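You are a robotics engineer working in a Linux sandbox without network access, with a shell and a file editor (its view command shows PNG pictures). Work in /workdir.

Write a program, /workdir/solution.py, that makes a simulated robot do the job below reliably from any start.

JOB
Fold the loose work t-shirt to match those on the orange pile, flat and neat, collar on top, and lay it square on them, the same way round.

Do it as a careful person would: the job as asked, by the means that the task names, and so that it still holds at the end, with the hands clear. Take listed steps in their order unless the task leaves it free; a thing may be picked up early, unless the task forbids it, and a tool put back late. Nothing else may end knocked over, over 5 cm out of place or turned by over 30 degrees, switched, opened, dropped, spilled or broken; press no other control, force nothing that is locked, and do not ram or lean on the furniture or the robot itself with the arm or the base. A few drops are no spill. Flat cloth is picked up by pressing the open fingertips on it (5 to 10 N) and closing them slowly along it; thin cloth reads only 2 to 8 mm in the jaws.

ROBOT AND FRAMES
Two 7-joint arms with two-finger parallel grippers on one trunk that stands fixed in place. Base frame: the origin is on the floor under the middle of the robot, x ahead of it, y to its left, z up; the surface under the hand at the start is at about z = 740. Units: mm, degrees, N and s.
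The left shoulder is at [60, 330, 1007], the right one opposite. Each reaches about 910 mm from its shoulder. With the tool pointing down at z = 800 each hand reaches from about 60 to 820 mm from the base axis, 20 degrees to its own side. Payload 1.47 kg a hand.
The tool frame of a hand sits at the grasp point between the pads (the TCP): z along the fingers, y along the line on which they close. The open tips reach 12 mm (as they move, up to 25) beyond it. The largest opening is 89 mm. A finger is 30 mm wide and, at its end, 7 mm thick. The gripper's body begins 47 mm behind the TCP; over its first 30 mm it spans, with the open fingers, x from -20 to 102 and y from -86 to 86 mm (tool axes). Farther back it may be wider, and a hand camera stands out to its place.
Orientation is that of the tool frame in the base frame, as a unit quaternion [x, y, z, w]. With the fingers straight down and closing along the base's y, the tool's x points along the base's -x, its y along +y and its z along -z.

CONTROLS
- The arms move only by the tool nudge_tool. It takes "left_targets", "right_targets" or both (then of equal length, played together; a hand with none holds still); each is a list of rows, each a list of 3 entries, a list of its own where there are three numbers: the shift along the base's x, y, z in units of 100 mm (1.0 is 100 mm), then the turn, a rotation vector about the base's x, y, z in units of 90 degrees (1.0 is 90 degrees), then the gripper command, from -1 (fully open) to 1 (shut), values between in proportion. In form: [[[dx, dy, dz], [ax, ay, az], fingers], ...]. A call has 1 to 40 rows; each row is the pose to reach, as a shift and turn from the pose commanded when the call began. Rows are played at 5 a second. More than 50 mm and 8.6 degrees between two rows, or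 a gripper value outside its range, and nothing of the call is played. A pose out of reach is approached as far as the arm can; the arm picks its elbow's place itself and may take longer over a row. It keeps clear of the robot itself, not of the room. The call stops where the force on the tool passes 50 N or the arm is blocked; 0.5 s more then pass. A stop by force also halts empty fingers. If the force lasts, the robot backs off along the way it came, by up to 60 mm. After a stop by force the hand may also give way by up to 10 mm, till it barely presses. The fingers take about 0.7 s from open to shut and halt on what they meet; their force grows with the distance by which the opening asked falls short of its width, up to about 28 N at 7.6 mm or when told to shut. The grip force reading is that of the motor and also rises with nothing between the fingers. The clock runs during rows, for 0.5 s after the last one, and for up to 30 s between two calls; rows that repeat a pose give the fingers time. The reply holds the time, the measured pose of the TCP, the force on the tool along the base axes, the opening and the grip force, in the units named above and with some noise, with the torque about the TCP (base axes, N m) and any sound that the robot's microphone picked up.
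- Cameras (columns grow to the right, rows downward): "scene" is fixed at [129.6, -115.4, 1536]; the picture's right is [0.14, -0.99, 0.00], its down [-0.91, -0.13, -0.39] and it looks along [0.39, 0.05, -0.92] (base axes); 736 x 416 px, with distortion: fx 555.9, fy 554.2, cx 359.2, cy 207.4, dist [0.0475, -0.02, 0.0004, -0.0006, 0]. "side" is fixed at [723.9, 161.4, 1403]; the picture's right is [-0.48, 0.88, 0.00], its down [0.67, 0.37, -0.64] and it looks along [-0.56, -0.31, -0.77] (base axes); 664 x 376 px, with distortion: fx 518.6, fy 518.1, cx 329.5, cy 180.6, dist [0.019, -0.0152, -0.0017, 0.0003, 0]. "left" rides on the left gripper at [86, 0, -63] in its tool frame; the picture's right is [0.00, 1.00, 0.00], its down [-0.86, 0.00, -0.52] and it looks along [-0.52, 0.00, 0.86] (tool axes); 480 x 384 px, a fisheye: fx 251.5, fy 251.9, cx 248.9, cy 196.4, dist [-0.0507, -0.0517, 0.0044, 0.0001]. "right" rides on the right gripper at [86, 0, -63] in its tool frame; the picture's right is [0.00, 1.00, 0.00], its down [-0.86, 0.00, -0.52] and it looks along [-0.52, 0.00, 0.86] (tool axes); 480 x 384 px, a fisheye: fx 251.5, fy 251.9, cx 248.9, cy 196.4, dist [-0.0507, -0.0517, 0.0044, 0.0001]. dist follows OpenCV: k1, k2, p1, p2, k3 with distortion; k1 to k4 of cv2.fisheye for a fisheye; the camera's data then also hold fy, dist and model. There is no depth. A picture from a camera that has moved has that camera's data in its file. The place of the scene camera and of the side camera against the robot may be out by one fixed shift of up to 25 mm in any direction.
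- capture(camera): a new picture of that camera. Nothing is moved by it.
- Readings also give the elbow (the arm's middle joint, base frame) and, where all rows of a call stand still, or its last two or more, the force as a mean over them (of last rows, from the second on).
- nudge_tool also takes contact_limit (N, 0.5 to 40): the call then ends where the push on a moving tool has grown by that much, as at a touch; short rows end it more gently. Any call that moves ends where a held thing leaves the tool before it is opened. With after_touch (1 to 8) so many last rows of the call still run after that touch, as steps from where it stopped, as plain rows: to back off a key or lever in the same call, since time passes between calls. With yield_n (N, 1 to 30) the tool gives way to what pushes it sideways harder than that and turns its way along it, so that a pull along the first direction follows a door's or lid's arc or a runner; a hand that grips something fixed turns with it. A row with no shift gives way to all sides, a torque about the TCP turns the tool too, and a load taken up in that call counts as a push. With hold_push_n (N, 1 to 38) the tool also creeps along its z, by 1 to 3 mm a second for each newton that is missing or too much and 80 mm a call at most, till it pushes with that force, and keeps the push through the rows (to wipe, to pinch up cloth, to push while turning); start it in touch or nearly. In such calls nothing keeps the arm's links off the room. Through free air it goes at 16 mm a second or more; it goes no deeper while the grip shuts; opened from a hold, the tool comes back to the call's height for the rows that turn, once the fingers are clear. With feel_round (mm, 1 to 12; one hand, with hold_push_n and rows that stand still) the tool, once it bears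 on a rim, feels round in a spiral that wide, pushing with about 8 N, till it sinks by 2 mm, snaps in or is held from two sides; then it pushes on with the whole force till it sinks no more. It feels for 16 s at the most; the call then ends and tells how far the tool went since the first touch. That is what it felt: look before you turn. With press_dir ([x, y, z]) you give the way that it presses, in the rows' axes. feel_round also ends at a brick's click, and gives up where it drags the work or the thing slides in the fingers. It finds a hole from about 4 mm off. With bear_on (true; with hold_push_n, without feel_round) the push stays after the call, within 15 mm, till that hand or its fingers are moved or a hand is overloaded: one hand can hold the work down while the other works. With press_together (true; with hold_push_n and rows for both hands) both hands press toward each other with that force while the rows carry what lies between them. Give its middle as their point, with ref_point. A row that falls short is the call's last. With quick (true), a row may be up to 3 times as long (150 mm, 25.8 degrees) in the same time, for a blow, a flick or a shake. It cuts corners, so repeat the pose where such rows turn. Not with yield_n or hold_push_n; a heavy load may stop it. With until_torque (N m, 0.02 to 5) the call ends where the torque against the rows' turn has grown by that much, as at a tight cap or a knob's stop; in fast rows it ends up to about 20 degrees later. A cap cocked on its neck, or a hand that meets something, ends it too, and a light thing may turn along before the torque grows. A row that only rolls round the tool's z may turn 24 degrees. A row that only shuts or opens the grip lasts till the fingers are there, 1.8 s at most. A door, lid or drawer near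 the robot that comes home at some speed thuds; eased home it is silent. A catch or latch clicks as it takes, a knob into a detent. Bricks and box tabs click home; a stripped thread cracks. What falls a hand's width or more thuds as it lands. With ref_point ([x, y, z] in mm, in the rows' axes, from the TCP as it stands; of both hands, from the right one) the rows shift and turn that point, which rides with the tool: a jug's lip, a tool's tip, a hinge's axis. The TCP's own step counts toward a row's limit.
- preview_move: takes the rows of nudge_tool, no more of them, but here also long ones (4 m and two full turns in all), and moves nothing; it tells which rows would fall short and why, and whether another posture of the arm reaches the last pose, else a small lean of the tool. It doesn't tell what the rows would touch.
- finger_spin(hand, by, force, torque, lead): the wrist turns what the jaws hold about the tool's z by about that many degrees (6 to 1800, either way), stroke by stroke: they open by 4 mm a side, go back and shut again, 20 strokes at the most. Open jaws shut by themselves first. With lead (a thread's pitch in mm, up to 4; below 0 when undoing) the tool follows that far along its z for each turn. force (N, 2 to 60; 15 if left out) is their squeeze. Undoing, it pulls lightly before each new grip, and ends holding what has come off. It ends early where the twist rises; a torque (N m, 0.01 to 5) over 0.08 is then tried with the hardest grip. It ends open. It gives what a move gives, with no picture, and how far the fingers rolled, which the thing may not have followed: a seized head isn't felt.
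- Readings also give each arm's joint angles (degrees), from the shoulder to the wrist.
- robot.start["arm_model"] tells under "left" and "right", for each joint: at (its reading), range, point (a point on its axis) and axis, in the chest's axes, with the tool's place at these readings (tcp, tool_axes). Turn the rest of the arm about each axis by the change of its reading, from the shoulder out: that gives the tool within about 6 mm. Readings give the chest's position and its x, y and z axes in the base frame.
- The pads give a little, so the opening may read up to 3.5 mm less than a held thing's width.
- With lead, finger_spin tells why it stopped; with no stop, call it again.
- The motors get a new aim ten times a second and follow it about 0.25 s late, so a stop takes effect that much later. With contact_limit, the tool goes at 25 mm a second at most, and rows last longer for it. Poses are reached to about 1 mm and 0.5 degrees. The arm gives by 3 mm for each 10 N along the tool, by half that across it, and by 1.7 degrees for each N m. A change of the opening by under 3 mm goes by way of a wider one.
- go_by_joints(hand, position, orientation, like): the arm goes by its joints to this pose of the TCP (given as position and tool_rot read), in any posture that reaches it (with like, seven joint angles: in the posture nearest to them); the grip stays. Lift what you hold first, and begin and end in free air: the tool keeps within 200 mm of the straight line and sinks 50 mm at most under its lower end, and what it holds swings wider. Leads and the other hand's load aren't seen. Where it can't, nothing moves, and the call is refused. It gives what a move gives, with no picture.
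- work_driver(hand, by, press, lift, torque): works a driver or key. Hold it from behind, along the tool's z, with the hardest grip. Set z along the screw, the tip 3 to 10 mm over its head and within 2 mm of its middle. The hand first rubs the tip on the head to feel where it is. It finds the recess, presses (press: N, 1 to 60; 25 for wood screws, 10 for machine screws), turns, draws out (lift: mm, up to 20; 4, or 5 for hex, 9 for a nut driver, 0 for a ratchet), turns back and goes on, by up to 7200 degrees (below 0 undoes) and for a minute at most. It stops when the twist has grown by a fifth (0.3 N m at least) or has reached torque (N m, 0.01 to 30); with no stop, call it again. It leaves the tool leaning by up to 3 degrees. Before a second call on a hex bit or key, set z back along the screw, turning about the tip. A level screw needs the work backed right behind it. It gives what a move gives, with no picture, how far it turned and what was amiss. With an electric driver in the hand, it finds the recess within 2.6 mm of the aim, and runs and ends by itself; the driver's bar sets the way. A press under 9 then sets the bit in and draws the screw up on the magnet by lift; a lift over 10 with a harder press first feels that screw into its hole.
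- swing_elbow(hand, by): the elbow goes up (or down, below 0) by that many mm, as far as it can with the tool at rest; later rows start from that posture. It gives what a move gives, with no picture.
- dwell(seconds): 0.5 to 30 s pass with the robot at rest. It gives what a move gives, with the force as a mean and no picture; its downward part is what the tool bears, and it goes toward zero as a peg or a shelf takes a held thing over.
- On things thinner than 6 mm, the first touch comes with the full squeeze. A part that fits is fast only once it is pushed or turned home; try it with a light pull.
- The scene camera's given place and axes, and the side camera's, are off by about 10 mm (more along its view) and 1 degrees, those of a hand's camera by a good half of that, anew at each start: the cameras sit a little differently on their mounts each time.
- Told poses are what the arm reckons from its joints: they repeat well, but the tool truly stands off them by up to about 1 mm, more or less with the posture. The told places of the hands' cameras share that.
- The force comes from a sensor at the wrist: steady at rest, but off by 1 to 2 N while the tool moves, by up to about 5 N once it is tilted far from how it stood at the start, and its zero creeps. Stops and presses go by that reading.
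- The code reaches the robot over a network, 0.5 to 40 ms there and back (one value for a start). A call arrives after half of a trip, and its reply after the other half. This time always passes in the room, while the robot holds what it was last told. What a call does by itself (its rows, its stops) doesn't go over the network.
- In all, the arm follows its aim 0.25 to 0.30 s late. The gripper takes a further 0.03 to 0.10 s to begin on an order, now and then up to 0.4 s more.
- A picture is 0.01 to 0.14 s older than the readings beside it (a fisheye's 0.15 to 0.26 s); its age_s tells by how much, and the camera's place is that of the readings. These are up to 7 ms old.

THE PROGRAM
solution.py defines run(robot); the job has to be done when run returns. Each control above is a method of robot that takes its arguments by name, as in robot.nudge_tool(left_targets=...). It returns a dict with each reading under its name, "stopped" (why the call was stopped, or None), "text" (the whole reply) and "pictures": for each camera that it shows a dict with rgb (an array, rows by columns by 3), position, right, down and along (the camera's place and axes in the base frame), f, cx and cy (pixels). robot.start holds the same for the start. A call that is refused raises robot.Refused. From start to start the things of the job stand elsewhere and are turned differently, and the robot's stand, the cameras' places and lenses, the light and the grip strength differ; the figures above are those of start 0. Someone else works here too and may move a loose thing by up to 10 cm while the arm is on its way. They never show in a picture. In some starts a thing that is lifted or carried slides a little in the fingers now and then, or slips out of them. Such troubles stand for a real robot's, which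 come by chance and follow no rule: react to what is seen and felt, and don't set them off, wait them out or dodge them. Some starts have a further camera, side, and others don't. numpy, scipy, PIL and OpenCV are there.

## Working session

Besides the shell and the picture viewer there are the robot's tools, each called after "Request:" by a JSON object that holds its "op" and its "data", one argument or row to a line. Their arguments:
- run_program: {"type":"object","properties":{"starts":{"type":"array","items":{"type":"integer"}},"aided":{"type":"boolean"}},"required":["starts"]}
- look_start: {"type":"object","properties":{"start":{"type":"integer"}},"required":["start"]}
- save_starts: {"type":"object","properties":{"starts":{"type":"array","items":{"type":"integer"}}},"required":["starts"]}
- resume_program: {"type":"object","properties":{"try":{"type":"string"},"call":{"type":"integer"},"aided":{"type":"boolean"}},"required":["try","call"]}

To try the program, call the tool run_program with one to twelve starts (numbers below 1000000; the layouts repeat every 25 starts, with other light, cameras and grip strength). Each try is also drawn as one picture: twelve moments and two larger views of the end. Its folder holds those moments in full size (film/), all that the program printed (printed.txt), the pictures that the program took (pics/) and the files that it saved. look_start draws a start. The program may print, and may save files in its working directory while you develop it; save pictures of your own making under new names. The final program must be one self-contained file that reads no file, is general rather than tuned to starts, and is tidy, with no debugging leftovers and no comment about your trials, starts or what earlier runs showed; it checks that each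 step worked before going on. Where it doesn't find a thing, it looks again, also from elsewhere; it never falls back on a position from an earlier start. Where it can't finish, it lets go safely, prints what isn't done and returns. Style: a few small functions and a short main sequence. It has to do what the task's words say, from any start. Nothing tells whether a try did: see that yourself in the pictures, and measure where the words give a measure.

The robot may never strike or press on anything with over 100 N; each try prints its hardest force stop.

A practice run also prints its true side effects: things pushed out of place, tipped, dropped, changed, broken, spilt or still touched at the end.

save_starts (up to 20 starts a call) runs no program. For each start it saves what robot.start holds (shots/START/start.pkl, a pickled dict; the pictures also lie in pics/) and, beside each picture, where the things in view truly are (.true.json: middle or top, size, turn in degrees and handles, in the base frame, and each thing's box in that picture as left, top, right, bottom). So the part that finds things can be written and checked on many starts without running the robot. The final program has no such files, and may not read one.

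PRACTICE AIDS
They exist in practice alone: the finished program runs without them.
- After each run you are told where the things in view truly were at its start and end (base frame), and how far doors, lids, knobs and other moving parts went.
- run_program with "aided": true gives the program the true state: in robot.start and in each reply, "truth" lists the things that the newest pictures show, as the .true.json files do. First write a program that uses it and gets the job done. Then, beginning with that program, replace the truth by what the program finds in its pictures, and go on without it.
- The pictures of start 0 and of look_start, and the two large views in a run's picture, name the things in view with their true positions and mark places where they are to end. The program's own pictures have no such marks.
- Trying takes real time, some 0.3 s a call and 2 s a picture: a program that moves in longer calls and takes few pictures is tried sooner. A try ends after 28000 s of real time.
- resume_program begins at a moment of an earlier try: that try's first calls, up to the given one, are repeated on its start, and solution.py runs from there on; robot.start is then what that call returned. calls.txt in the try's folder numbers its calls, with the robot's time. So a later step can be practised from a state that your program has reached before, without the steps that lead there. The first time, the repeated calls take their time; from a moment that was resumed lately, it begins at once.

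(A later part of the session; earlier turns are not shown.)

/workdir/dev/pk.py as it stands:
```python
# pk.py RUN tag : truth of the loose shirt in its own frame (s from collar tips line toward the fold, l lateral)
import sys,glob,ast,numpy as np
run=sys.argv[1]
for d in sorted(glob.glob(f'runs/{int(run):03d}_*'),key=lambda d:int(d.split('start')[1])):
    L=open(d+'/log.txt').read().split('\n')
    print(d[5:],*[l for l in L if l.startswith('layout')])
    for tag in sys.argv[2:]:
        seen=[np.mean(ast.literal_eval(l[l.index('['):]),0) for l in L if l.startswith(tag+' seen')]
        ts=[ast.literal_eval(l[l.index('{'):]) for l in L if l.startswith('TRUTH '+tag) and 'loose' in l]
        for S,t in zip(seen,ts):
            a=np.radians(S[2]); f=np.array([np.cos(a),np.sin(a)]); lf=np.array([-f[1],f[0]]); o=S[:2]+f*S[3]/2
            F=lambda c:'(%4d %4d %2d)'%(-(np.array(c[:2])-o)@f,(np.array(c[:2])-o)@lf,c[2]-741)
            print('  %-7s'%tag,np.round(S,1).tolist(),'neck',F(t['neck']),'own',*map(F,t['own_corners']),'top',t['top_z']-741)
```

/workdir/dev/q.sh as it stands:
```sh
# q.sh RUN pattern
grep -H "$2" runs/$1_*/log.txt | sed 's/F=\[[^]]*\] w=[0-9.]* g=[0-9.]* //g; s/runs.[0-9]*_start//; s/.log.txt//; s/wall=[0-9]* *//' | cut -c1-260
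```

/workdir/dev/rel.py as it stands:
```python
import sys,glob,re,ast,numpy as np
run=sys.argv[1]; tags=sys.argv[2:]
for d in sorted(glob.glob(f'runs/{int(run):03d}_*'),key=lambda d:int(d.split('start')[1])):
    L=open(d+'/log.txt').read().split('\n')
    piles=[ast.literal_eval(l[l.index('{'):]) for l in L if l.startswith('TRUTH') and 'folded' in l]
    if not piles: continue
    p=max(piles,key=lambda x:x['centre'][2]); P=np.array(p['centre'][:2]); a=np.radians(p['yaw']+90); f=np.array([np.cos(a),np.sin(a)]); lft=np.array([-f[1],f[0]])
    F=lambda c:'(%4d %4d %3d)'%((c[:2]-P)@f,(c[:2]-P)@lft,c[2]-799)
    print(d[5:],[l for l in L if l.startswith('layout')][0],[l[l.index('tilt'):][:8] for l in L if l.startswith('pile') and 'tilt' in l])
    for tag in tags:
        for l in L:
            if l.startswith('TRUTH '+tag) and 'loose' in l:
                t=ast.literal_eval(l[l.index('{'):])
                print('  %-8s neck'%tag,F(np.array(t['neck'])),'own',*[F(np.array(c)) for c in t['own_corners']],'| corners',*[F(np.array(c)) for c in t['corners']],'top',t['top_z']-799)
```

Request:
{"op": "run_program", "data": {
  "starts": [0,1,2,3,4,5,6,7,8,11,22,23],
  "aided": true
}}

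```text
start 0: the program ran to its end; ended at 200 s after 103 calls; force stops 0; side effects: none; picture: runs/021_start0/film.png
truly, at the start (base frame, mm): loose work t-shirt middle [455.0, 51.0, 744.0], its own corners (two of the hem, then the upper outer ends) [[474.0, 364.0, 747.0], [642.0, -100.0, 746.0], [534.0, -328.0, 741.0], [531.0, 395.0, 741.0]], the middle of its top edge [664.0, 34.0, 742.0], 64% lying open
truly, at the end (base frame, mm): loose work t-shirt middle [399.0, -572.0, 813.0], its own corners (two of the hem, then the upper outer ends) [[575.0, -463.0, 813.0], [562.0, -624.0, 817.0], [412.0, -523.0, 817.0], [329.0, -593.0, 804.0]], the middle of its top edge [562.0, -546.0, 809.0], 27% lying open; folded orange t-shirt middle [429.0, -574.0, 789.0], turned -87.0 degrees; folded orange t-shirt middle [438.0, -571.0, 769.0], turned -85.0 degrees; folded orange t-shirt middle [442.0, -572.0, 749.0], turned -87.0 degrees

start 1: the program ran to its end; ended at 203 s after 103 calls; force stops 0; side effects: none; picture: runs/021_start1/film.png
truly, at the start (base frame, mm): loose work t-shirt middle [454.0, 44.0, 744.0], its own corners (two of the hem, then the upper outer ends) [[427.0, 357.0, 747.0], [662.0, -78.0, 746.0], [589.0, -320.0, 741.0], [478.0, 396.0, 741.0]], the middle of its top edge [664.0, 58.0, 742.0], 64% lying open
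truly, at the end (base frame, mm): loose work t-shirt middle [510.0, -637.0, 819.0], its own corners (two of the hem, then the upper outer ends) [[577.0, -465.0, 809.0], [691.0, -624.0, 811.0], [497.0, -695.0, 851.0], [545.0, -606.0, 812.0]], the middle of its top edge [609.0, -713.0, 825.0], 28% lying open; folded orange t-shirt middle [533.0, -579.0, 789.0], turned -77.0 degrees; folded orange t-shirt middle [541.0, -582.0, 769.0], turned -75.0 degrees; folded orange t-shirt middle [544.0, -580.0, 749.0], turned -77.0 degrees

start 2: the program ran to its end; ended at 204 s after 103 calls; force stops 0; side effects: none; picture: runs/021_start2/film.png
truly, at the start (base frame, mm): loose work t-shirt middle [451.0, 65.0, 744.0], its own corners (two of the hem, then the upper outer ends) [[474.0, 378.0, 747.0], [637.0, -88.0, 746.0], [526.0, -315.0, 741.0], [531.0, 409.0, 741.0]], the middle of its top edge [660.0, 46.0, 742.0], 64% lying open
truly, at the end (base frame, mm): loose work t-shirt middle [442.0, -567.0, 814.0], its own corners (two of the hem, then the upper outer ends) [[619.0, -518.0, 803.0], [568.0, -673.0, 817.0], [458.0, -515.0, 812.0], [425.0, -607.0, 803.0]], the middle of its top edge [589.0, -593.0, 802.0], 28% lying open; folded orange t-shirt middle [458.0, -567.0, 789.0], turned -100.0 degrees; folded orange t-shirt middle [467.0, -578.0, 769.0], turned -99.0 degrees; folded orange t-shirt middle [470.0, -577.0, 749.0], turned -100.0 degrees

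start 3: the program ran to its end; ended at 206 s after 103 calls; force stops 0; side effects: none; picture: runs/021_start3/film.png
truly, at the start (base frame, mm): loose work t-shirt middle [468.0, 4.0, 744.0], its own corners (two of the hem, then the upper outer ends) [[448.0, 318.0, 747.0], [672.0, -122.0, 746.0], [593.0, -362.0, 741.0], [501.0, 356.0, 741.0]], the middle of its top edge [677.0, 13.0, 742.0], 64% lying open
truly, at the end (base frame, mm): loose work t-shirt middle [352.0, -605.0, 817.0], its own corners (two of the hem, then the upper outer ends) [[529.0, -541.0, 822.0], [542.0, -709.0, 817.0], [302.0, -583.0, 846.0], [323.0, -581.0, 825.0]], the middle of its top edge [464.0, -625.0, 805.0], 29% lying open; folded orange t-shirt middle [402.0, -622.0, 789.0], turned -87.0 degrees; folded orange t-shirt middle [411.0, -618.0, 769.0], turned -85.0 degrees; folded orange t-shirt middle [415.0, -619.0, 749.0], turned -87.0 degrees

start 4: the program ran to its end; ended at 208 s after 103 calls; force stops 0; side effects: none; picture: runs/021_start4/film.png
truly, at the start (base frame, mm): loose work t-shirt middle [478.0, 41.0, 744.0], its own corners (two of the hem, then the upper outer ends) [[474.0, 355.0, 747.0], [676.0, -96.0, 746.0], [584.0, -332.0, 741.0], [529.0, 390.0, 741.0]], the middle of its top edge [687.0, 39.0, 742.0], 64% lying open
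truly, at the end (base frame, mm): loose work t-shirt middle [371.0, -529.0, 793.0], its own corners (two of the hem, then the upper outer ends) [[499.0, -503.0, 802.0], [515.0, -672.0, 810.0], [370.0, -451.0, 777.0], [245.0, -392.0, 758.0]], the middle of its top edge [285.0, -356.0, 742.0], 34% lying open; folded orange t-shirt middle [464.0, -603.0, 789.0], turned -94.0 degrees; folded orange t-shirt middle [474.0, -607.0, 769.0], turned -93.0 degrees; folded orange t-shirt middle [478.0, -607.0, 749.0], turned -94.0 degrees

start 5: the program ran to its end; ended at 232 s after 112 calls; force stops 0; side effects: none; picture: runs/021_start5/film.png
truly, at the start (base frame, mm): loose work t-shirt middle [509.0, 132.0, 744.0], its own corners (two of the hem, then the upper outer ends) [[560.0, 442.0, 747.0], [680.0, -38.0, 746.0], [548.0, -254.0, 741.0], [620.0, 467.0, 741.0]], the middle of its top edge [715.0, 93.0, 742.0], 64% lying open
truly, at the end (base frame, mm): loose work t-shirt middle [403.0, -495.0, 779.0], its own corners (two of the hem, then the upper outer ends) [[687.0, -382.0, 758.0], [658.0, -676.0, 809.0], [339.0, -414.0, 771.0], [242.0, -464.0, 754.0]], the middle of its top edge [221.0, -370.0, 713.0], 43% lying open; folded orange t-shirt middle [541.0, -547.0, 789.0], turned -88.0 degrees; folded orange t-shirt middle [550.0, -546.0, 769.0], turned -87.0 degrees; folded orange t-shirt middle [554.0, -547.0, 749.0], turned -88.0 degrees

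start 6: the program ran to its end; ended at 233 s after 112 calls; force stops 0; side effects: none; picture: runs/021_start6/film.png
truly, at the start (base frame, mm): loose work t-shirt middle [465.0, 151.0, 744.0], its own corners (two of the hem, then the upper outer ends) [[439.0, 464.0, 747.0], [671.0, 28.0, 746.0], [596.0, -213.0, 741.0], [492.0, 503.0, 741.0]], the middle of its top edge [674.0, 164.0, 742.0], 64% lying open
truly, at the end (base frame, mm): loose work t-shirt middle [474.0, -415.0, 811.0], its own corners (two of the hem, then the upper outer ends) [[622.0, -334.0, 808.0], [367.0, -277.0, 742.0], [466.0, -627.0, 791.0], [512.0, -386.0, 800.0]], the middle of its top edge [655.0, -451.0, 802.0], 27% lying open; folded orange t-shirt middle [520.0, -477.0, 789.0], turned -89.0 degrees; folded orange t-shirt middle [529.0, -473.0, 769.0], turned -88.0 degrees; folded orange t-shirt middle [534.0, -473.0, 749.0], turned -90.0 degrees

start 7: the program ran to its end; ended at 212 s after 112 calls; force stops 0; side effects: none; picture: runs/021_start7/film.png
truly, at the start (base frame, mm): loose work t-shirt middle [483.0, 162.0, 744.0], its own corners (two of the hem, then the upper outer ends) [[555.0, 467.0, 747.0], [642.0, -19.0, 746.0], [497.0, -226.0, 741.0], [616.0, 488.0, 741.0]], the middle of its top edge [686.0, 110.0, 742.0], 63% lying open
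truly, at the end (base frame, mm): loose work t-shirt middle [477.0, -549.0, 815.0], its own corners (two of the hem, then the upper outer ends) [[610.0, -469.0, 822.0], [568.0, -546.0, 804.0], [432.0, -572.0, 838.0], [261.0, -504.0, 743.0]], the middle of its top edge [504.0, -545.0, 818.0], 26% lying open; folded orange t-shirt middle [517.0, -499.0, 789.0], turned -95.0 degrees; folded orange t-shirt middle [528.0, -506.0, 769.0], turned -94.0 degrees; folded orange t-shirt middle [531.0, -508.0, 749.0], turned -95.0 degrees

start 8: the program ran to its end; ended at 151 s after 73 calls; force stops 0; side effects: crew pile was pushed out of place; picture: runs/021_start8/film.png
truly, at the start (base frame, mm): loose work t-shirt middle [496.0, 30.0, 744.0], its own corners (two of the hem, then the upper outer ends) [[505.0, 343.0, 747.0], [689.0, -115.0, 746.0], [588.0, -347.0, 741.0], [561.0, 376.0, 741.0]], the middle of its top edge [706.0, 20.0, 742.0], 64% lying open; folded orange t-shirt middle [456.0, -574.0, 789.0], turned -83.0 degrees; folded orange t-shirt middle [465.0, -573.0, 769.0], turned -82.0 degrees; folded orange t-shirt middle [470.0, -565.0, 749.0], turned -84.0 degrees
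truly, at the end (base frame, mm): loose work t-shirt middle [344.0, 85.0, 753.0], its own corners (two of the hem, then the upper outer ends) [[234.0, -107.0, 752.0], [295.0, 260.0, 750.0], [444.0, 138.0, 745.0], [351.0, 170.0, 760.0]], the middle of its top edge [407.0, 285.0, 742.0], 30% lying open; folded orange t-shirt middle [442.0, -455.0, 789.0], turned -82.0 degrees; folded orange t-shirt middle [450.0, -454.0, 769.0], turned -81.0 degrees; folded orange t-shirt middle [455.0, -451.0, 749.0], turned -83.0 degrees
crashed

start 11: the program ran to its end; ended at 219 s after 112 calls; force stops 0; side effects: none; picture: runs/021_start11/film.png
truly, at the start (base frame, mm): loose work t-shirt middle [520.0, 122.0, 744.0], its own corners (two of the hem, then the upper outer ends) [[524.0, 436.0, 747.0], [715.0, -19.0, 746.0], [618.0, -253.0, 741.0], [579.0, 470.0, 741.0]], the middle of its top edge [730.0, 116.0, 742.0], 64% lying open
truly, at the end (base frame, mm): loose work t-shirt middle [521.0, -490.0, 813.0], its own corners (two of the hem, then the upper outer ends) [[696.0, -424.0, 811.0], [670.0, -596.0, 820.0], [510.0, -457.0, 818.0], [493.0, -472.0, 804.0]], the middle of its top edge [679.0, -502.0, 811.0], 28% lying open; folded orange t-shirt middle [545.0, -494.0, 789.0], turned -96.0 degrees; folded orange t-shirt middle [555.0, -501.0, 769.0], turned -94.0 degrees; folded orange t-shirt middle [559.0, -503.0, 749.0], turned -96.0 degrees

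start 22: the program ran to its end; ended at 206 s after 103 calls; force stops 0; side effects: none; picture: runs/021_start22/film.png
truly, at the start (base frame, mm): loose work t-shirt middle [458.0, -18.0, 744.0], its own corners (two of the hem, then the upper outer ends) [[469.0, 296.0, 747.0], [648.0, -165.0, 746.0], [545.0, -396.0, 741.0], [526.0, 328.0, 741.0]], the middle of its top edge [667.0, -31.0, 742.0], 64% lying open
truly, at the end (base frame, mm): loose work t-shirt middle [358.0, -604.0, 818.0], its own corners (two of the hem, then the upper outer ends) [[528.0, -524.0, 803.0], [493.0, -816.0, 812.0], [417.0, -593.0, 830.0], [310.0, -588.0, 864.0]], the middle of its top edge [409.0, -500.0, 789.0], 29% lying open; folded orange t-shirt middle [416.0, -656.0, 789.0], turned -98.0 degrees; folded orange t-shirt middle [426.0, -664.0, 769.0], turned -96.0 degrees; folded orange t-shirt middle [430.0, -665.0, 749.0], turned -97.0 degrees

start 23: the program ran to its end; ended at 216 s after 112 calls; force stops 0; side effects: none; picture: runs/021_start23/film.png
truly, at the start (base frame, mm): loose work t-shirt middle [530.0, 119.0, 744.0], its own corners (two of the hem, then the upper outer ends) [[550.0, 432.0, 747.0], [717.0, -32.0, 746.0], [608.0, -261.0, 741.0], [607.0, 463.0, 741.0]], the middle of its top edge [739.0, 102.0, 742.0], 64% lying open
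truly, at the end (base frame, mm): loose work t-shirt middle [382.0, -359.0, 776.0], its own corners (two of the hem, then the upper outer ends) [[652.0, -293.0, 802.0], [600.0, -573.0, 803.0], [342.0, -258.0, 745.0], [230.0, -336.0, 772.0]], the middle of its top edge [222.0, -188.0, 714.0], 40% lying open; folded orange t-shirt middle [524.0, -456.0, 789.0], turned -98.0 degrees; folded orange t-shirt middle [533.0, -468.0, 769.0], turned -97.0 degrees; folded orange t-shirt middle [536.0, -468.0, 749.0], turned -98.0 degrees
```

```bash
cd /workdir; bash dev/q.sh 021 TROUBLE; bash dev/q.sh 021 '^ridge'; python3 dev/pk.py 21 strip packet; for s in 0 1 2 3 4 5 6 7 8 11 22 23; do echo "$s: $(grep 'pinch\|^hanging\|^landed\|^halved' runs/021_start$s/log.txt | grep -v TRUTH | sed 's/p=\[[^]]*\]//g; s/q=\[[^]]*\]//g; s/F=\[[^]]*\]//g; s/wall=[0-9]*//; s/g=[0-9.]*//g; s/t=[0-9.]*//; s/| [lr]  *w=//g; s/  */ /g' | tr '\n' ';')"; done; python3 dev/rel.py 21 hanging placed;  ls runs/021_start0/pics | grep png | tr '\n' ' '
```

```text
0:ridge [259.   0.] -1.4 hem 352 sleeve 493
1:ridge [260.   0.] -2.4 hem 369 sleeve 490
11:ridge [269.   0.] -1.7 hem 364 sleeve 487
2:ridge [255.   0.] -0.3 hem 377 sleeve 508
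22:ridge [259.   0.] -1.4 hem 370 sleeve 497
23:ridge [270.   0.] -1.0 hem 353 sleeve 491
3:ridge [254.   0.] -3.6 hem 382 sleeve 485
4:ridge [259.   0.] -1.0 hem 382 sleeve 499
5:ridge [261.   0.] -0.9 hem 363 sleeve 501
6:ridge [268.   0.] -1.8 hem 351 sleeve 490
7:ridge [261.   0.] -1.0 hem 369 sleeve 492
8:ridge [267.   0.] -1.5 hem 372 sleeve 491
021_start0 layout 0 {'H': 1, 'T': 1}
  strip   [410.9, 104.8, -90.7, 698.8, 275.3, 1.2] neck ( 678   10  1) own (  15   75 12) (  21  -36 16) ( 549   72  6) ( 532  -52 19) top 28.0
  packet  [412.8, 71.6, -93.2, 362.4, 288.2, 2.8] neck ( 341    2  1) own ( 338   84 14) ( 313  -70  7) ( 213   66  4) ( 192  -56 19) top 43.0
021_start1 layout 1 {'H': 2, 'T': 2, 'hem_in': 95}
  strip   [412.6, 99.8, -93.4, 699.2, 270.8, -0.6] neck ( 682   -2  1) own (  12   58 11) (  25  -23 18) ( 556   66  7) ( 538  -54 23) top 27.0
  packet  [421.6, 84.4, -93.2, 357.5, 279.6, 2.6] neck ( 339    3  1) own ( 337   85 14) ( 305  -78  7) ( 213   69  6) ( 198  -52 19) top 38.0
021_start2 layout 2 {'H': 3, 'T': 3, 'sbite': 38}
  strip   [409.8, 103.2, -91.0, 718.6, 281.5, 1.0] neck ( 691   10  1) own (  17   48 12) (  30  -50  7) ( 557   71  8) ( 555  -56 14) top 45.0
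  packet  [417.0, 89.6, -93.4, 377.8, 304.6, 3.1] neck ( 351    0  1) own ( 334   78 10) ( 314  -96  7) ( 220   65  7) ( 215  -59 11) top 47.0
021_start3 layout 3 {'H': 4, 'T': 4, 'sbite': 24}
  strip   [408.5, 102.6, -93.7, 700.8, 275.6, -0.1] neck ( 682   -3  1) own (  18   44 12) (  17  -36 10) ( 552   66  4) ( 546  -56 28) top 28.0
  packet  [408.0, 75.0, -91.8, 360.8, 320.2, 3.0] neck ( 341   15  1) own ( 330  113 11) ( 322 -106  8) ( 209   79  4) ( 209  -39 21) top 42.0
021_start4 layout 4 {'H': 5, 'T': 5, 'sleeve': 'cuff', 'sbite': 14}
  strip   [408.4, 103.9, -90.7, 697.0, 275.8, 0.8] neck ( 678    5  1) own (  14   40 12) (  18  -38 18) ( 546   70  4) ( 545  -76 23) top 34.0
  packet  [394.4, 54.6, -93.3, 348.0, 349.8, 3.0] neck ( 327    5  1) own ( 243  128 33) ( 287 -102  7) ( 197   75  4) ( 188  -77 13) top 56.0
021_start5 layout 5 {'H': 6, 'T': 6, 'sleeve': 'cuff', 'sbite': 18}
  strip   [408.3, 94.5, -90.4, 702.3, 279.2, 1.7] neck ( 683   13  1) own (  10   65 10) (  24  -40 15) ( 552   74  4) ( 550  -78 22) top 30.0
  packet  [394.9, 54.6, -87.8, 337.2, 343.6, -15.3] neck ( 316    6  1) own ( 286  156  6) ( 296 -138 10) ( 186   71  4) ( 179  -82 17) top 59.0
021_start6 layout 6 {'H': 1, 'T': 4, 'back': 25, 'end_lean': -20}
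  strip   [412.2, 98.2, -91.8, 679.3, 264.8, -0.2] neck ( 671    8  1) own (  15   89 10) (  14  -32  8) ( 539   73  4) ( 548  -38 20) top 41.0
  packet  [421.4, 81.8, -91.6, 359.9, 275.5, 2.3] neck ( 346    3  1) own ( 285  119 12) ( 308  -70  5) ( 215   66  4) ( 222  -42 17) top 55.0
021_start7 layout 7 {'H': 2, 'T': 5, 'back': 25, 'hem_in': 95, 'end_lean': -20, 'sleeve': 'cuff', 'sbite': 22}
  strip   [409.8, 93.9, -90.8, 710.6, 276.5, 1.5] neck ( 687    9  1) own (  17   55 12) (  27  -27 15) ( 562   77  5) ( 554  -59 33) top 35.0
  packet  [424.7, 89.4, -88.9, 358.5, 286.0, 0.6] neck ( 335    4  1) own ( 333  114 10) ( 301  -87  6) ( 211   70  4) ( 206  -71 21) top 41.0
021_start8 layout 8 {'H': 3, 'T': 6, 'back': 25, 'hem_in': 75, 'sbite': 38, 'end_lean': -20}
  strip   [416.8, 102.8, -90.9, 691.2, 272.5, 1.2] neck ( 674    7  1) own (  10   57 16) (  11  -57  7) ( 536   72  4) ( 548  -23 19) top 39.0
  packet  [348.4, 95.6, -111.5, 451.6, 255.6, -11.4] neck ( 423  -14  1) own (  -4  -32 11) ( 359 -109  9) ( 300   73  4) ( 296  -24 19) top 58.0
021_start11 layout 11 {'H': 4, 'T': 1, 'back': 25, 'hem_in': 75, 'hbite': 16}
  strip   [419.2, 101.8, -90.8, 683.0, 275.0, 0.3] neck ( 674    0  1) own (   9   49 10) (   9  -61  7) ( 536   65  4) ( 538  -48 26) top 30.0
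  packet  [407.5, 77.8, -92.4, 352.4, 303.8, 2.7] neck ( 339   -6  1) own ( 330   75  5) ( 315 -105  7) ( 205   64  4) ( 205  -49 22) top 42.0
021_start22 layout 22 {'H': 5, 'T': 2, 'back': 25, 'hbite': 16}
  strip   [411.4, 100.2, -91.9, 705.7, 273.6, 0.4] neck ( 684    1  1) own (  16   46 12) (  25  -31 15) ( 555   71  4) ( 541  -68 28) top 28.0
  packet  [384.8, 55.0, -93.2, 363.4, 356.0, 1.1] neck ( 342    7  1) own ( 328  125 17) ( 305 -136 13) ( 214   78  4) ( 198  -59 26) top 53.0
021_start23 layout 23 {'H': 6, 'T': 3, 'back': 25, 'sbite': 24}
  strip   [416.1, 118.3, -90.4, 681.4, 270.2, 1.6] neck ( 672    9  1) own (   0   70 10) (   6  -46 15) ( 541   73  4) ( 529  -62 32) top 32.0
  packet  [385.6, 77.9, -91.4, 331.0, 343.0, -0.2] neck ( 317   13  1) own ( 314  115 26) ( 301 -129 12) ( 186   78  4) ( 174  -59 22) top 53.0
0: pinch 88.8 3.3 ;pinch 4.1 3.3 ;pinch 3.0 3.3 ;hem pinch 3.3 3.0 ;halved 3.3 3.0 ;tail pinch 6.7 7.0 ;hanging 4.8 5.9 ;landed 4.8 5.9 ;
1: pinch 88.8 3.2 ;pinch 4.8 2.8 ;pinch 2.5 2.8 ;hem pinch 4.0 3.2 ;halved 3.5 2.8 ;tail pinch 8.0 8.8 ;hanging 5.5 8.5 ;landed 5.2 8.0 ;
2: pinch 88.8 2.6 ;pinch 4.0 2.6 ;pinch 1.7 2.3 ;hem pinch 2.3 3.3 ;halved 2.3 3.3 ;tail pinch 4.3 5.9 ;hanging 4.0 5.6 ;landed 3.6 5.9 ;
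3: pinch 88.7 3.2 ;pinch 4.3 3.2 ;pinch 2.9 3.2 ;hem pinch 2.9 3.2 ;halved 2.3 2.9 ;tail pinch 6.4 4.9 ;hanging 4.9 4.3 ;landed 4.9 4.3 ;
4: pinch 88.8 3.2 ;pinch 4.0 3.2 ;pinch 3.6 2.4 ;hem pinch 2.8 4.0 ;halved 2.4 4.0 ;tail pinch 2.8 8.4 ;hanging 2.8 4.0 ;landed 2.8 4.0 ;
5: pinch 88.8 3.6 ;pinch 88.8 3.6 ;pinch 4.8 2.4 ;pinch 7.2 3.6 ;hem pinch 3.6 4.8 ;halved 3.2 4.4 ;tail pinch 3.6 6.8 ;hanging 3.6 4.4 ;landed 3.6 4.4 ;
6: pinch 88.8 5.2 ;pinch 88.8 3.7 ;pinch 4.8 1.9 ;pinch 3.3 6.7 ;hem pinch 3.3 3.3 ;halved 1.9 3.3 ;tail pinch 4.8 3.3 ;hanging 4.4 3.0 ;landed 4.1 3.0 ;
7: pinch 88.8 3.1 ;pinch 88.8 2.7 ;pinch 4.0 2.7 ;pinch 3.6 2.3 ;hem pinch 3.6 4.4 ;halved 3.6 3.6 ;tail pinch 8.4 6.7 ;hanging 3.6 6.3 ;landed 3.6 6.3 ;
8: pinch 88.7 3.6 ;pinch 4.8 3.2 ;pinch 3.2 3.2 ;hem pinch 0.0 3.6 ;halved 0.0 3.2 ;
11: pinch 88.7 3.2 ;pinch 88.7 3.2 ;pinch 4.0 3.2 ;pinch 2.9 3.2 ;hem pinch 2.9 3.6 ;halved 2.3 3.2 ;tail pinch 7.6 7.6 ;hanging 5.9 6.8 ;landed 6.5 6.8 ;
22: pinch 88.9 3.1 ;pinch 3.6 3.1 ;pinch 2.3 2.9 ;hem pinch 2.9 4.4 ;halved 2.3 3.9 ;tail pinch 3.6 3.9 ;hanging 3.6 3.1 ;landed 3.1 3.1 ;
23: pinch 88.7 3.2 ;pinch 88.7 3.2 ;pinch 3.5 3.2 ;pinch 2.9 2.9 ;hem pinch 6.7 8.1 ;halved 2.3 4.1 ;tail pinch 6.4 2.9 ;hanging 5.2 2.9 ;landed 5.2 2.9 ;
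021_start0 layout 0 {'H': 1, 'T': 1} []
  hanging  neck (  20  584 348) own (  98  574 345) ( -55  590 333) (  65  579 200) ( -50  568 163) | corners (-124  601 144) (-139  558  48) ( 135  544  55) ( 129  601 111) top 366.0
  placed   neck ( 133  141  10) own ( 149  223  14) ( 129   63  18) ( -16  172  18) (-102  105   5) | corners (-172  249  20) (-153  -24  25) ( 158    0   4) ( 166  248  -5) top 48.0
021_start1 layout 1 {'H': 2, 'T': 2, 'hem_in': 95} []
  hanging  neck (-105  659 261) own ( 148  588 322) ( -57  632 340) ( -39  688 163) ( -42  598 219) | corners (-144  674 144) (-156  579  66) ( 150  570 342) ( 154  602 312) top 366.0
  placed   neck (  45   10  27) own (  66  257  10) ( 143   77  12) ( -61   51  52) (   4  127  13) | corners (-185  196  16) (-119  -13  26) ( 174   27   7) ( 136  290  16) top 62.0
021_start2 layout 2 {'H': 3, 'T': 3, 'sbite': 38} []
  hanging  neck (-147  636 301) own ( -72  594 335) (-235  582 319) ( -83  593 214) (-193  557 192) | corners (-280  528  75) (  -2  562  85) ( -19  628 141) (-275  591 196) top 370.0
  placed   neck ( 130  228   3) own ( 147  306   4) ( 124  146  18) ( -10  281  13) ( -26  185   4) | corners (-156   91   4) ( 159  102  14) ( 159  382  -8) (-141  374  18) top 47.0
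021_start3 layout 3 {'H': 4, 'T': 4, 'sbite': 24} []
  hanging  neck (  53  692 287) own ( 123  638 331) ( -45  630 333) ( 103  629 171) (  29  597 162) | corners (-106  611 132) ( 175  555  86) ( 182  636 180) (-109  667 198) top 363.0
  placed   neck (  61  143   6) own ( 129  225  23) ( 136   55  17) ( -98  191  48) ( -76  194  27) | corners (-124  311  12) (-188   40  30) ( 147   11  10) ( 152  273  23) top 73.0
021_start4 layout 4 {'H': 5, 'T': 5, 'sleeve': 'cuff', 'sbite': 14} []
  hanging  neck (-120  777 -57) own (   5  534 290) (-180  537 311) ( -53  648 -52) (-198  623 -43) | corners (-241  518 336) (  31  536 348) (  -2  771 -47) (-260  755 -46) top 370.0
  placed   neck (-213  452 -57) own (  25  328   3) (  56  164  11) (-106  375 -21) (-244  403 -38) | corners (-325  359 -49) ( -67   89  28) ( 121  177  22) (-153  505 -57) top 53.0
021_start5 layout 5 {'H': 6, 'T': 6, 'sleeve': 'cuff', 'sbite': 18} []
  hanging  neck ( -98  759 -57) own (  -8  530 343) (-220  542 321) ( -41  624 -54) (-181  650 -30) | corners (-242  747 -52) (-276  523 323) (  65  503 310) (  11  754 -54) top 361.0
  placed   neck (-300  356 -101) own ( 152  341 -37) ( 102   63  18) (-198  318 -28) (-294  265 -45) | corners (-312  171 -63) ( 106   15  -1) ( 152  341 -37) (-299  432 -77) top 46.0
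021_start6 layout 6 {'H': 1, 'T': 4, 'back': 25, 'end_lean': -20} []
  hanging  neck (-105  535 283) own (   9  488 313) (  86  473  14) (-283  488 124) ( -27  410 140) | corners (-283  490 111) (-276  481 121) (  96  470 -25) (  42  547  66) top 345.0
  placed   neck ( 128  143   2) own ( 100  255  13) (-155  298 -55) ( -55  -30  -7) ( -11  210   2) | corners (-217  309 -50) ( -84  -31   3) ( 138    9  23) ( 131  254  22) top 57.0
021_start7 layout 7 {'H': 2, 'T': 5, 'back': 25, 'hem_in': 95, 'end_lean': -20, 'sleeve': 'cuff', 'sbite': 22} []
  hanging  neck (-189  556 212) own ( -69  549 284) (-185  513 266) (-228  558 131) (-187  600 113) | corners (-276  437 116) (  -1  524 338) (  -5  581 274) (-261  627  80) top 357.0
  placed   neck (  -9  129  18) own (  88  214  23) (  54  134   5) ( -78   96  39) (-257  142 -56) | corners (-257  142 -56) (-215   60 -22) ( 142   60  16) ( 137  307   8) top 68.0
021_start8 layout 8 {'H': 3, 'T': 6, 'back': 25, 'hem_in': 75, 'sbite': 38, 'end_lean': -20} []
021_start11 layout 11 {'H': 4, 'T': 1, 'back': 25, 'hem_in': 75, 'hbite': 16} []
  hanging  neck (-198  487 347) own (-121  487 348) (-303  476 339) (-158  488 188) (-211  458 180) | corners (-351  426  72) ( -64  433  51) ( -63  499 272) (-348  472 349) top 368.0
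  placed   neck ( 131  219  12) own ( 140  299  13) ( 133  125  21) ( -40  245  19) ( -56  228   5) | corners (-153   56   5) ( 162   89   8) ( 131  375  12) (-164  353  22) top 46.0
021_start22 layout 22 {'H': 5, 'T': 2, 'back': 25, 'hbite': 16} []
  hanging  neck (  62  627 221) own (  21  625 342) (-239  605 340) ( -33  618 223) ( -80  682 143) | corners (-279  602 340) (  34  502 100) ( 104  607 154) (-185  706 226) top 365.0
  placed   neck ( -26  418  -7) own (  92  401   8) ( 100  109  14) (  -7  318  32) (-113  307  66) | corners (-185  181  12) ( 117   89 -11) ( 110  433  -4) (-139  445 -32) top 72.0
021_start23 layout 23 {'H': 6, 'T': 3, 'back': 25, 'sbite': 24} []
  hanging  neck (-194  668 -57) own ( -94  447 358) (-299  427 332) (-120  544 -54) (-259  521 -33) | corners (-349  405 265) ( -34  423 220) ( -73  663 -55) (-335  641 -50) top 365.0
  placed   neck (-344  354 -83) own (  87  295  35) (  94   51   4) (-211  315 -54) (-301  213 -26) | corners (-320  157 -70) (  69   -6  18) ( 127  321   6) (-331  429 -57) top 46.0
000_left.png 000_right.png 000_scene.png 000_side.png 004_right.png 027_left.png 030_left.png 038_left.png 039_right.png 049_left.png 052_left.png 058_left.png 059_right.png 063_left.png 064_right.png 068_right.png 069_left.png 071_right.png 079_left.png 082_left.png 091_right.png 097_left.png 098_right.png 102_left.png 103_right.png 105_left.png 106_right.png 109_left.png 110_right.png 112_left.png 113_right.png 120_right.png 122_right.png 
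```

```bash
cd /workdir; ls; ls dev runs | head -150; cat dev/lib2.py
```

```text
dev
pics
runs
shots
solution.py
start0
dev:
e10.py
e3.py
e4.py
e5.py
e6.py
e7.py
e8.py
e9.py
kin.py
lay.py
lib0.py
lib1.py
lib2.py
m.png
m1.png
mont.py
o.png
o1.py
o2.png
ov.py
pk.py
q.sh
rel.py
see.py
sheet.py
sheet_right.png
sheet_scene.png
tab.py

runs:
002_start1
004_start0
005_start0
006_start0
006_start16
007_start0
007_start16
007_start17
007_start2
008_start0
008_start1
008_start11
008_start2
008_start22
008_start3
008_start4
008_start5
008_start6
008_start7
008_start8
008_start9
009_start10
009_start12
009_start13
009_start14
009_start15
009_start16
009_start17
009_start18
009_start19
009_start20
009_start21
009_start23
010_start0
010_start19
010_start22
010_start23
010_start24
010_start3
010_start5
010_start6
011_start0
011_start1
011_start19
011_start2
011_start22
011_start3
011_start4
011_start5
011_start6
011_start7
011_start8
011_start9
012_start0
012_start3
012_start5
013_start0
013_start1
013_start10
013_start13
013_start15
013_start17
013_start19
013_start21
013_start22
013_start3
013_start4
013_start5
014_start0
014_start1
014_start11
014_start16
014_start19
014_start2
014_start22
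014_start3
014_start4
014_start5
014_start6
014_start7
015_start0
015_start1
015_start11
015_start16
015_start19
015_start22
015_start4
015_start6
016_start0
016_start1
016_start11
016_start16
016_start19
016_start2
016_start22
016_start3
016_start4
016_start5
016_start6
016_start7
017_start0
017_start11
017_start22
017_start23
017_start6
017_start8
018_start0
018_start22
018_start23
018_start6
019_start0
019_start1
019_start11
019_start2
019_start22
019_start23
019_start3
019_start4
019_start5
import time
import traceback
import numpy as np
import cv2
from scipy.spatial.transform import Rotation as Rot

HANDS = ("left", "right")
SIDE = {"left": 1, "right": -1}
SHOULDER = {"left": np.array([60.0, 330, 1007]), "right": np.array([60.0, -330, 1007])}
DOWN = Rot.from_quat([0, 1, 0, 0])
TIP = 25.0
TABLE = 741.0
T0 = time.time()
LOG = []


class Trouble(Exception):
    pass


def log(*a):
    LOG.append(" ".join(str(x) for x in a))
    open("log.txt", "w").write("\n".join(LOG) + "\n")


def truth(r, tag):
    for t in r.get("truth") or []:
        log("TRUTH", tag, {k: v for k, v in t.items() if k in ("name", "centre", "yaw", "corners", "own_corners", "neck", "top_z")})


def brief(r, tag=""):
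    I = lambda v: [int(round(x)) for x in v]
    log(tag, "t=%.1f wall=%.0f" % (r["clock"], time.time() - T0), r["stopped"] or "", *[f"| {h[0]} p={I(r[h+'_position'])} F={r[h+'_contact_force']} w={r[h+'_gripper_width']} g={r[h+'_finger_force']} q={I(r[h+'_joint angles'])}" for h in HANDS])


def unit(v):
    v = np.asarray(v, float)
    return v / np.linalg.norm(v)


def heading(v):
    return float(np.degrees(np.arctan2(v[1], v[0])))


def along(deg):
    return np.array([np.cos(np.radians(deg)), np.sin(np.radians(deg))])


def pose(xy, z, yaw, lean=(0, 0)):
    """Fingertip place, turn about the vertical, and the lean of the fingers (degrees toward x and y)."""
    return np.array([xy[0], xy[1], z, yaw, lean[0], lean[1]], float)


def up(p, dz):
    return p + [0, 0, dz, 0, 0, 0]


def tool_frame(p):
    rot = Rot.from_rotvec([p[5], -p[4], 0], degrees=True) * Rot.from_euler("z", p[3], degrees=True) * DOWN
    return p[:3] - rot.apply([0, 0, TIP]), rot


def stretch(hand, p):
    tcp, rot = tool_frame(p)
    z = rot.apply([0, 0, 1])
    d = tcp - 247 * z - SHOULDER[hand]
    return np.hypot(d @ z, np.linalg.norm(d - (d @ z) * z) - 76)


def reachable(hand, p, way=None, most=625):
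    out = unit(p[:2] - SHOULDER[hand][:2])
    way = out if way is None else way * np.sign(way @ out)
    tries = [p + np.r_[0, 0, 0, 0, a * way] for a in np.arange(0, 80, 1.0)]
    need = np.array([stretch(hand, q) for q in tries])
    return tries[int(np.argmax(need <= most)) if need.min() <= most else int(need.argmin())]


class Arms:
    def __init__(self, robot):
        self.robot = robot
        self.last = robot.start
        fresh = robot.start["clock"] < 0.01
        self.at = {h: self.measured(h, 0 if fresh else 150 * SIDE[h]) for h in HANDS}
        self.gap = {h: (0 if self.width(h) < 12 else self.width(h)) for h in HANDS}

    def width(self, h):
        return self.last[h + "_gripper_width"]

    def frame(self, h):
        return np.array(self.last[h + "_position"], float), Rot.from_quat(self.last[h + "_tool_rot"])

    def measured(self, h, near):
        tcp, rot = self.frame(h)
        z = rot.apply([0, 0, 1])
        lean = z[:2] * np.degrees(np.arccos(np.clip(-z[2], -1, 1))) / max(np.hypot(*z[:2]), 1e-9)
        flat = Rot.from_rotvec([lean[1], -lean[0], 0], degrees=True).inv() * rot * DOWN.inv()
        yaw = flat.as_rotvec(degrees=True)[2]
        tip = tcp + TIP * z
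        return pose(tip, tip[2], near + (yaw - near + 180) % 360 - 180, lean)

    def home(self, h, p=None):
        p = pose((450, 330 * SIDE[h]), 1080, 180 * SIDE[h]) if p is None else p
        tcp, rot = tool_frame(p)
        turn = -SIDE[h] * heading(p[:2] - SHOULDER[h][:2])
        self.last = self.robot.go_by_joints(hand=h, position=tcp.tolist(), orientation=rot.as_quat().tolist(), like=[turn, -10, 0, 105, 0, 85, SIDE[h] * p[3] - 180 + turn])
        self.at[h] = p

    def play(self, paths, gaps=None, **kw):
        n = max(len(p) for p in paths.values())
        for a in range(0, n, 40):
            args, rows = {}, range(a, min(n, a + 40))
            for h, path in paths.items():
                p0, r0 = self.frame(h)
                args[h + "_targets"] = []
                for i in rows:
                    self.at[h] = path[min(i, len(path) - 1)]
                    if gaps and h in gaps:
                        self.gap[h] = gaps[h][min(i, len(gaps[h]) - 1)]
                    p, r = tool_frame(self.at[h])
                    args[h + "_targets"].append([((p - p0) / 100).tolist(), ((r * r0.inv()).as_rotvec(degrees=True) / 90).tolist(), float(np.clip(1 - self.gap[h] / 44.5, -1, 1))])
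            self.last = self.robot.nudge_tool(**args, **kw)
            short = [x for x in self.last["text"].split("\n") if "out of reach" in x or "short" in x]
            if self.last["stopped"] or short or "hold_push_n" in kw:
                for h in paths:
                    self.at[h] = self.measured(h, self.at[h][3])
            if self.last["stopped"] or short:
                log("TROUBLE:", self.last["stopped"], short)
                break
        return self.last

    def move(self, ways, step=40.0, gap=None, ease=0, **kw):
        """Both hands through their waypoints together."""
        ways = {h: np.vstack([self.at[h], w]) for h, w in ways.items()}
        turn = 22.0 if kw.get("quick") else 7.5
        cost = np.zeros(len(next(iter(ways.values()))) - 1)
        for w in ways.values():
            d = np.diff(w, axis=0)
            angle = np.abs(d[:, 3]) + np.linalg.norm(d[:, 4:], axis=1)
            cost = np.maximum(cost, np.maximum(np.linalg.norm(d[:, :3], axis=1) / step, angle / turn))
        s = np.r_[0, np.cumsum(cost + 1e-6)]
        n = int(np.ceil(s[-1])) + ease
        speed = np.minimum(1, np.minimum(np.arange(1, n + 1), np.arange(n, 0, -1)) / (ease + 1))
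        t = np.cumsum(speed) / speed.sum() * s[-1]
        paths = {h: np.array([np.interp(t, s, c) for c in w.T]).T for h, w in ways.items()}
        gaps = None if gap is None else {h: [gap] for h in ways}
        return self.play(paths, gaps, **kw)

    def shot(self, cam):
        self.seen = self.robot.capture(camera=cam)
        return self.seen["pictures"][cam]


def both(*ps):
    return {h: [p[h] for p in ps] for h in HANDS}


def pinch(A, goals, width=36, force=4.0):
    A.move({h: [reachable(h, up(p, 60), most=642)] for h, p in goals.items()}, step=110, gap=width, quick=True)
    if AIR:
        return brief(A.last, "air pinch")
    A.move({h: [up(p, 1)] for h, p in goals.items()}, step=25)
    gaps = [width] * 2 + list(np.arange(width - 6, 7, -6.0)) + [0]
    brief(A.play({h: [A.at[h]] * len(gaps) for h in goals}, {h: gaps for h in goals}, hold_push_n=force, press_dir=[0, 0, -1]), "pinch")


def let_go(A, hands, width=30, rise=70):
    A.play({h: [A.at[h]] * 2 for h in hands}, {h: [width] for h in hands})
    brief(A.move({h: [reachable(h, up(A.at[h], rise), most=635)] for h in hands}, step=20), "let go")


def run(robot):
    try:
        job(robot)
    except Exception:
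        log(traceback.format_exc())
        print("crashed")
```

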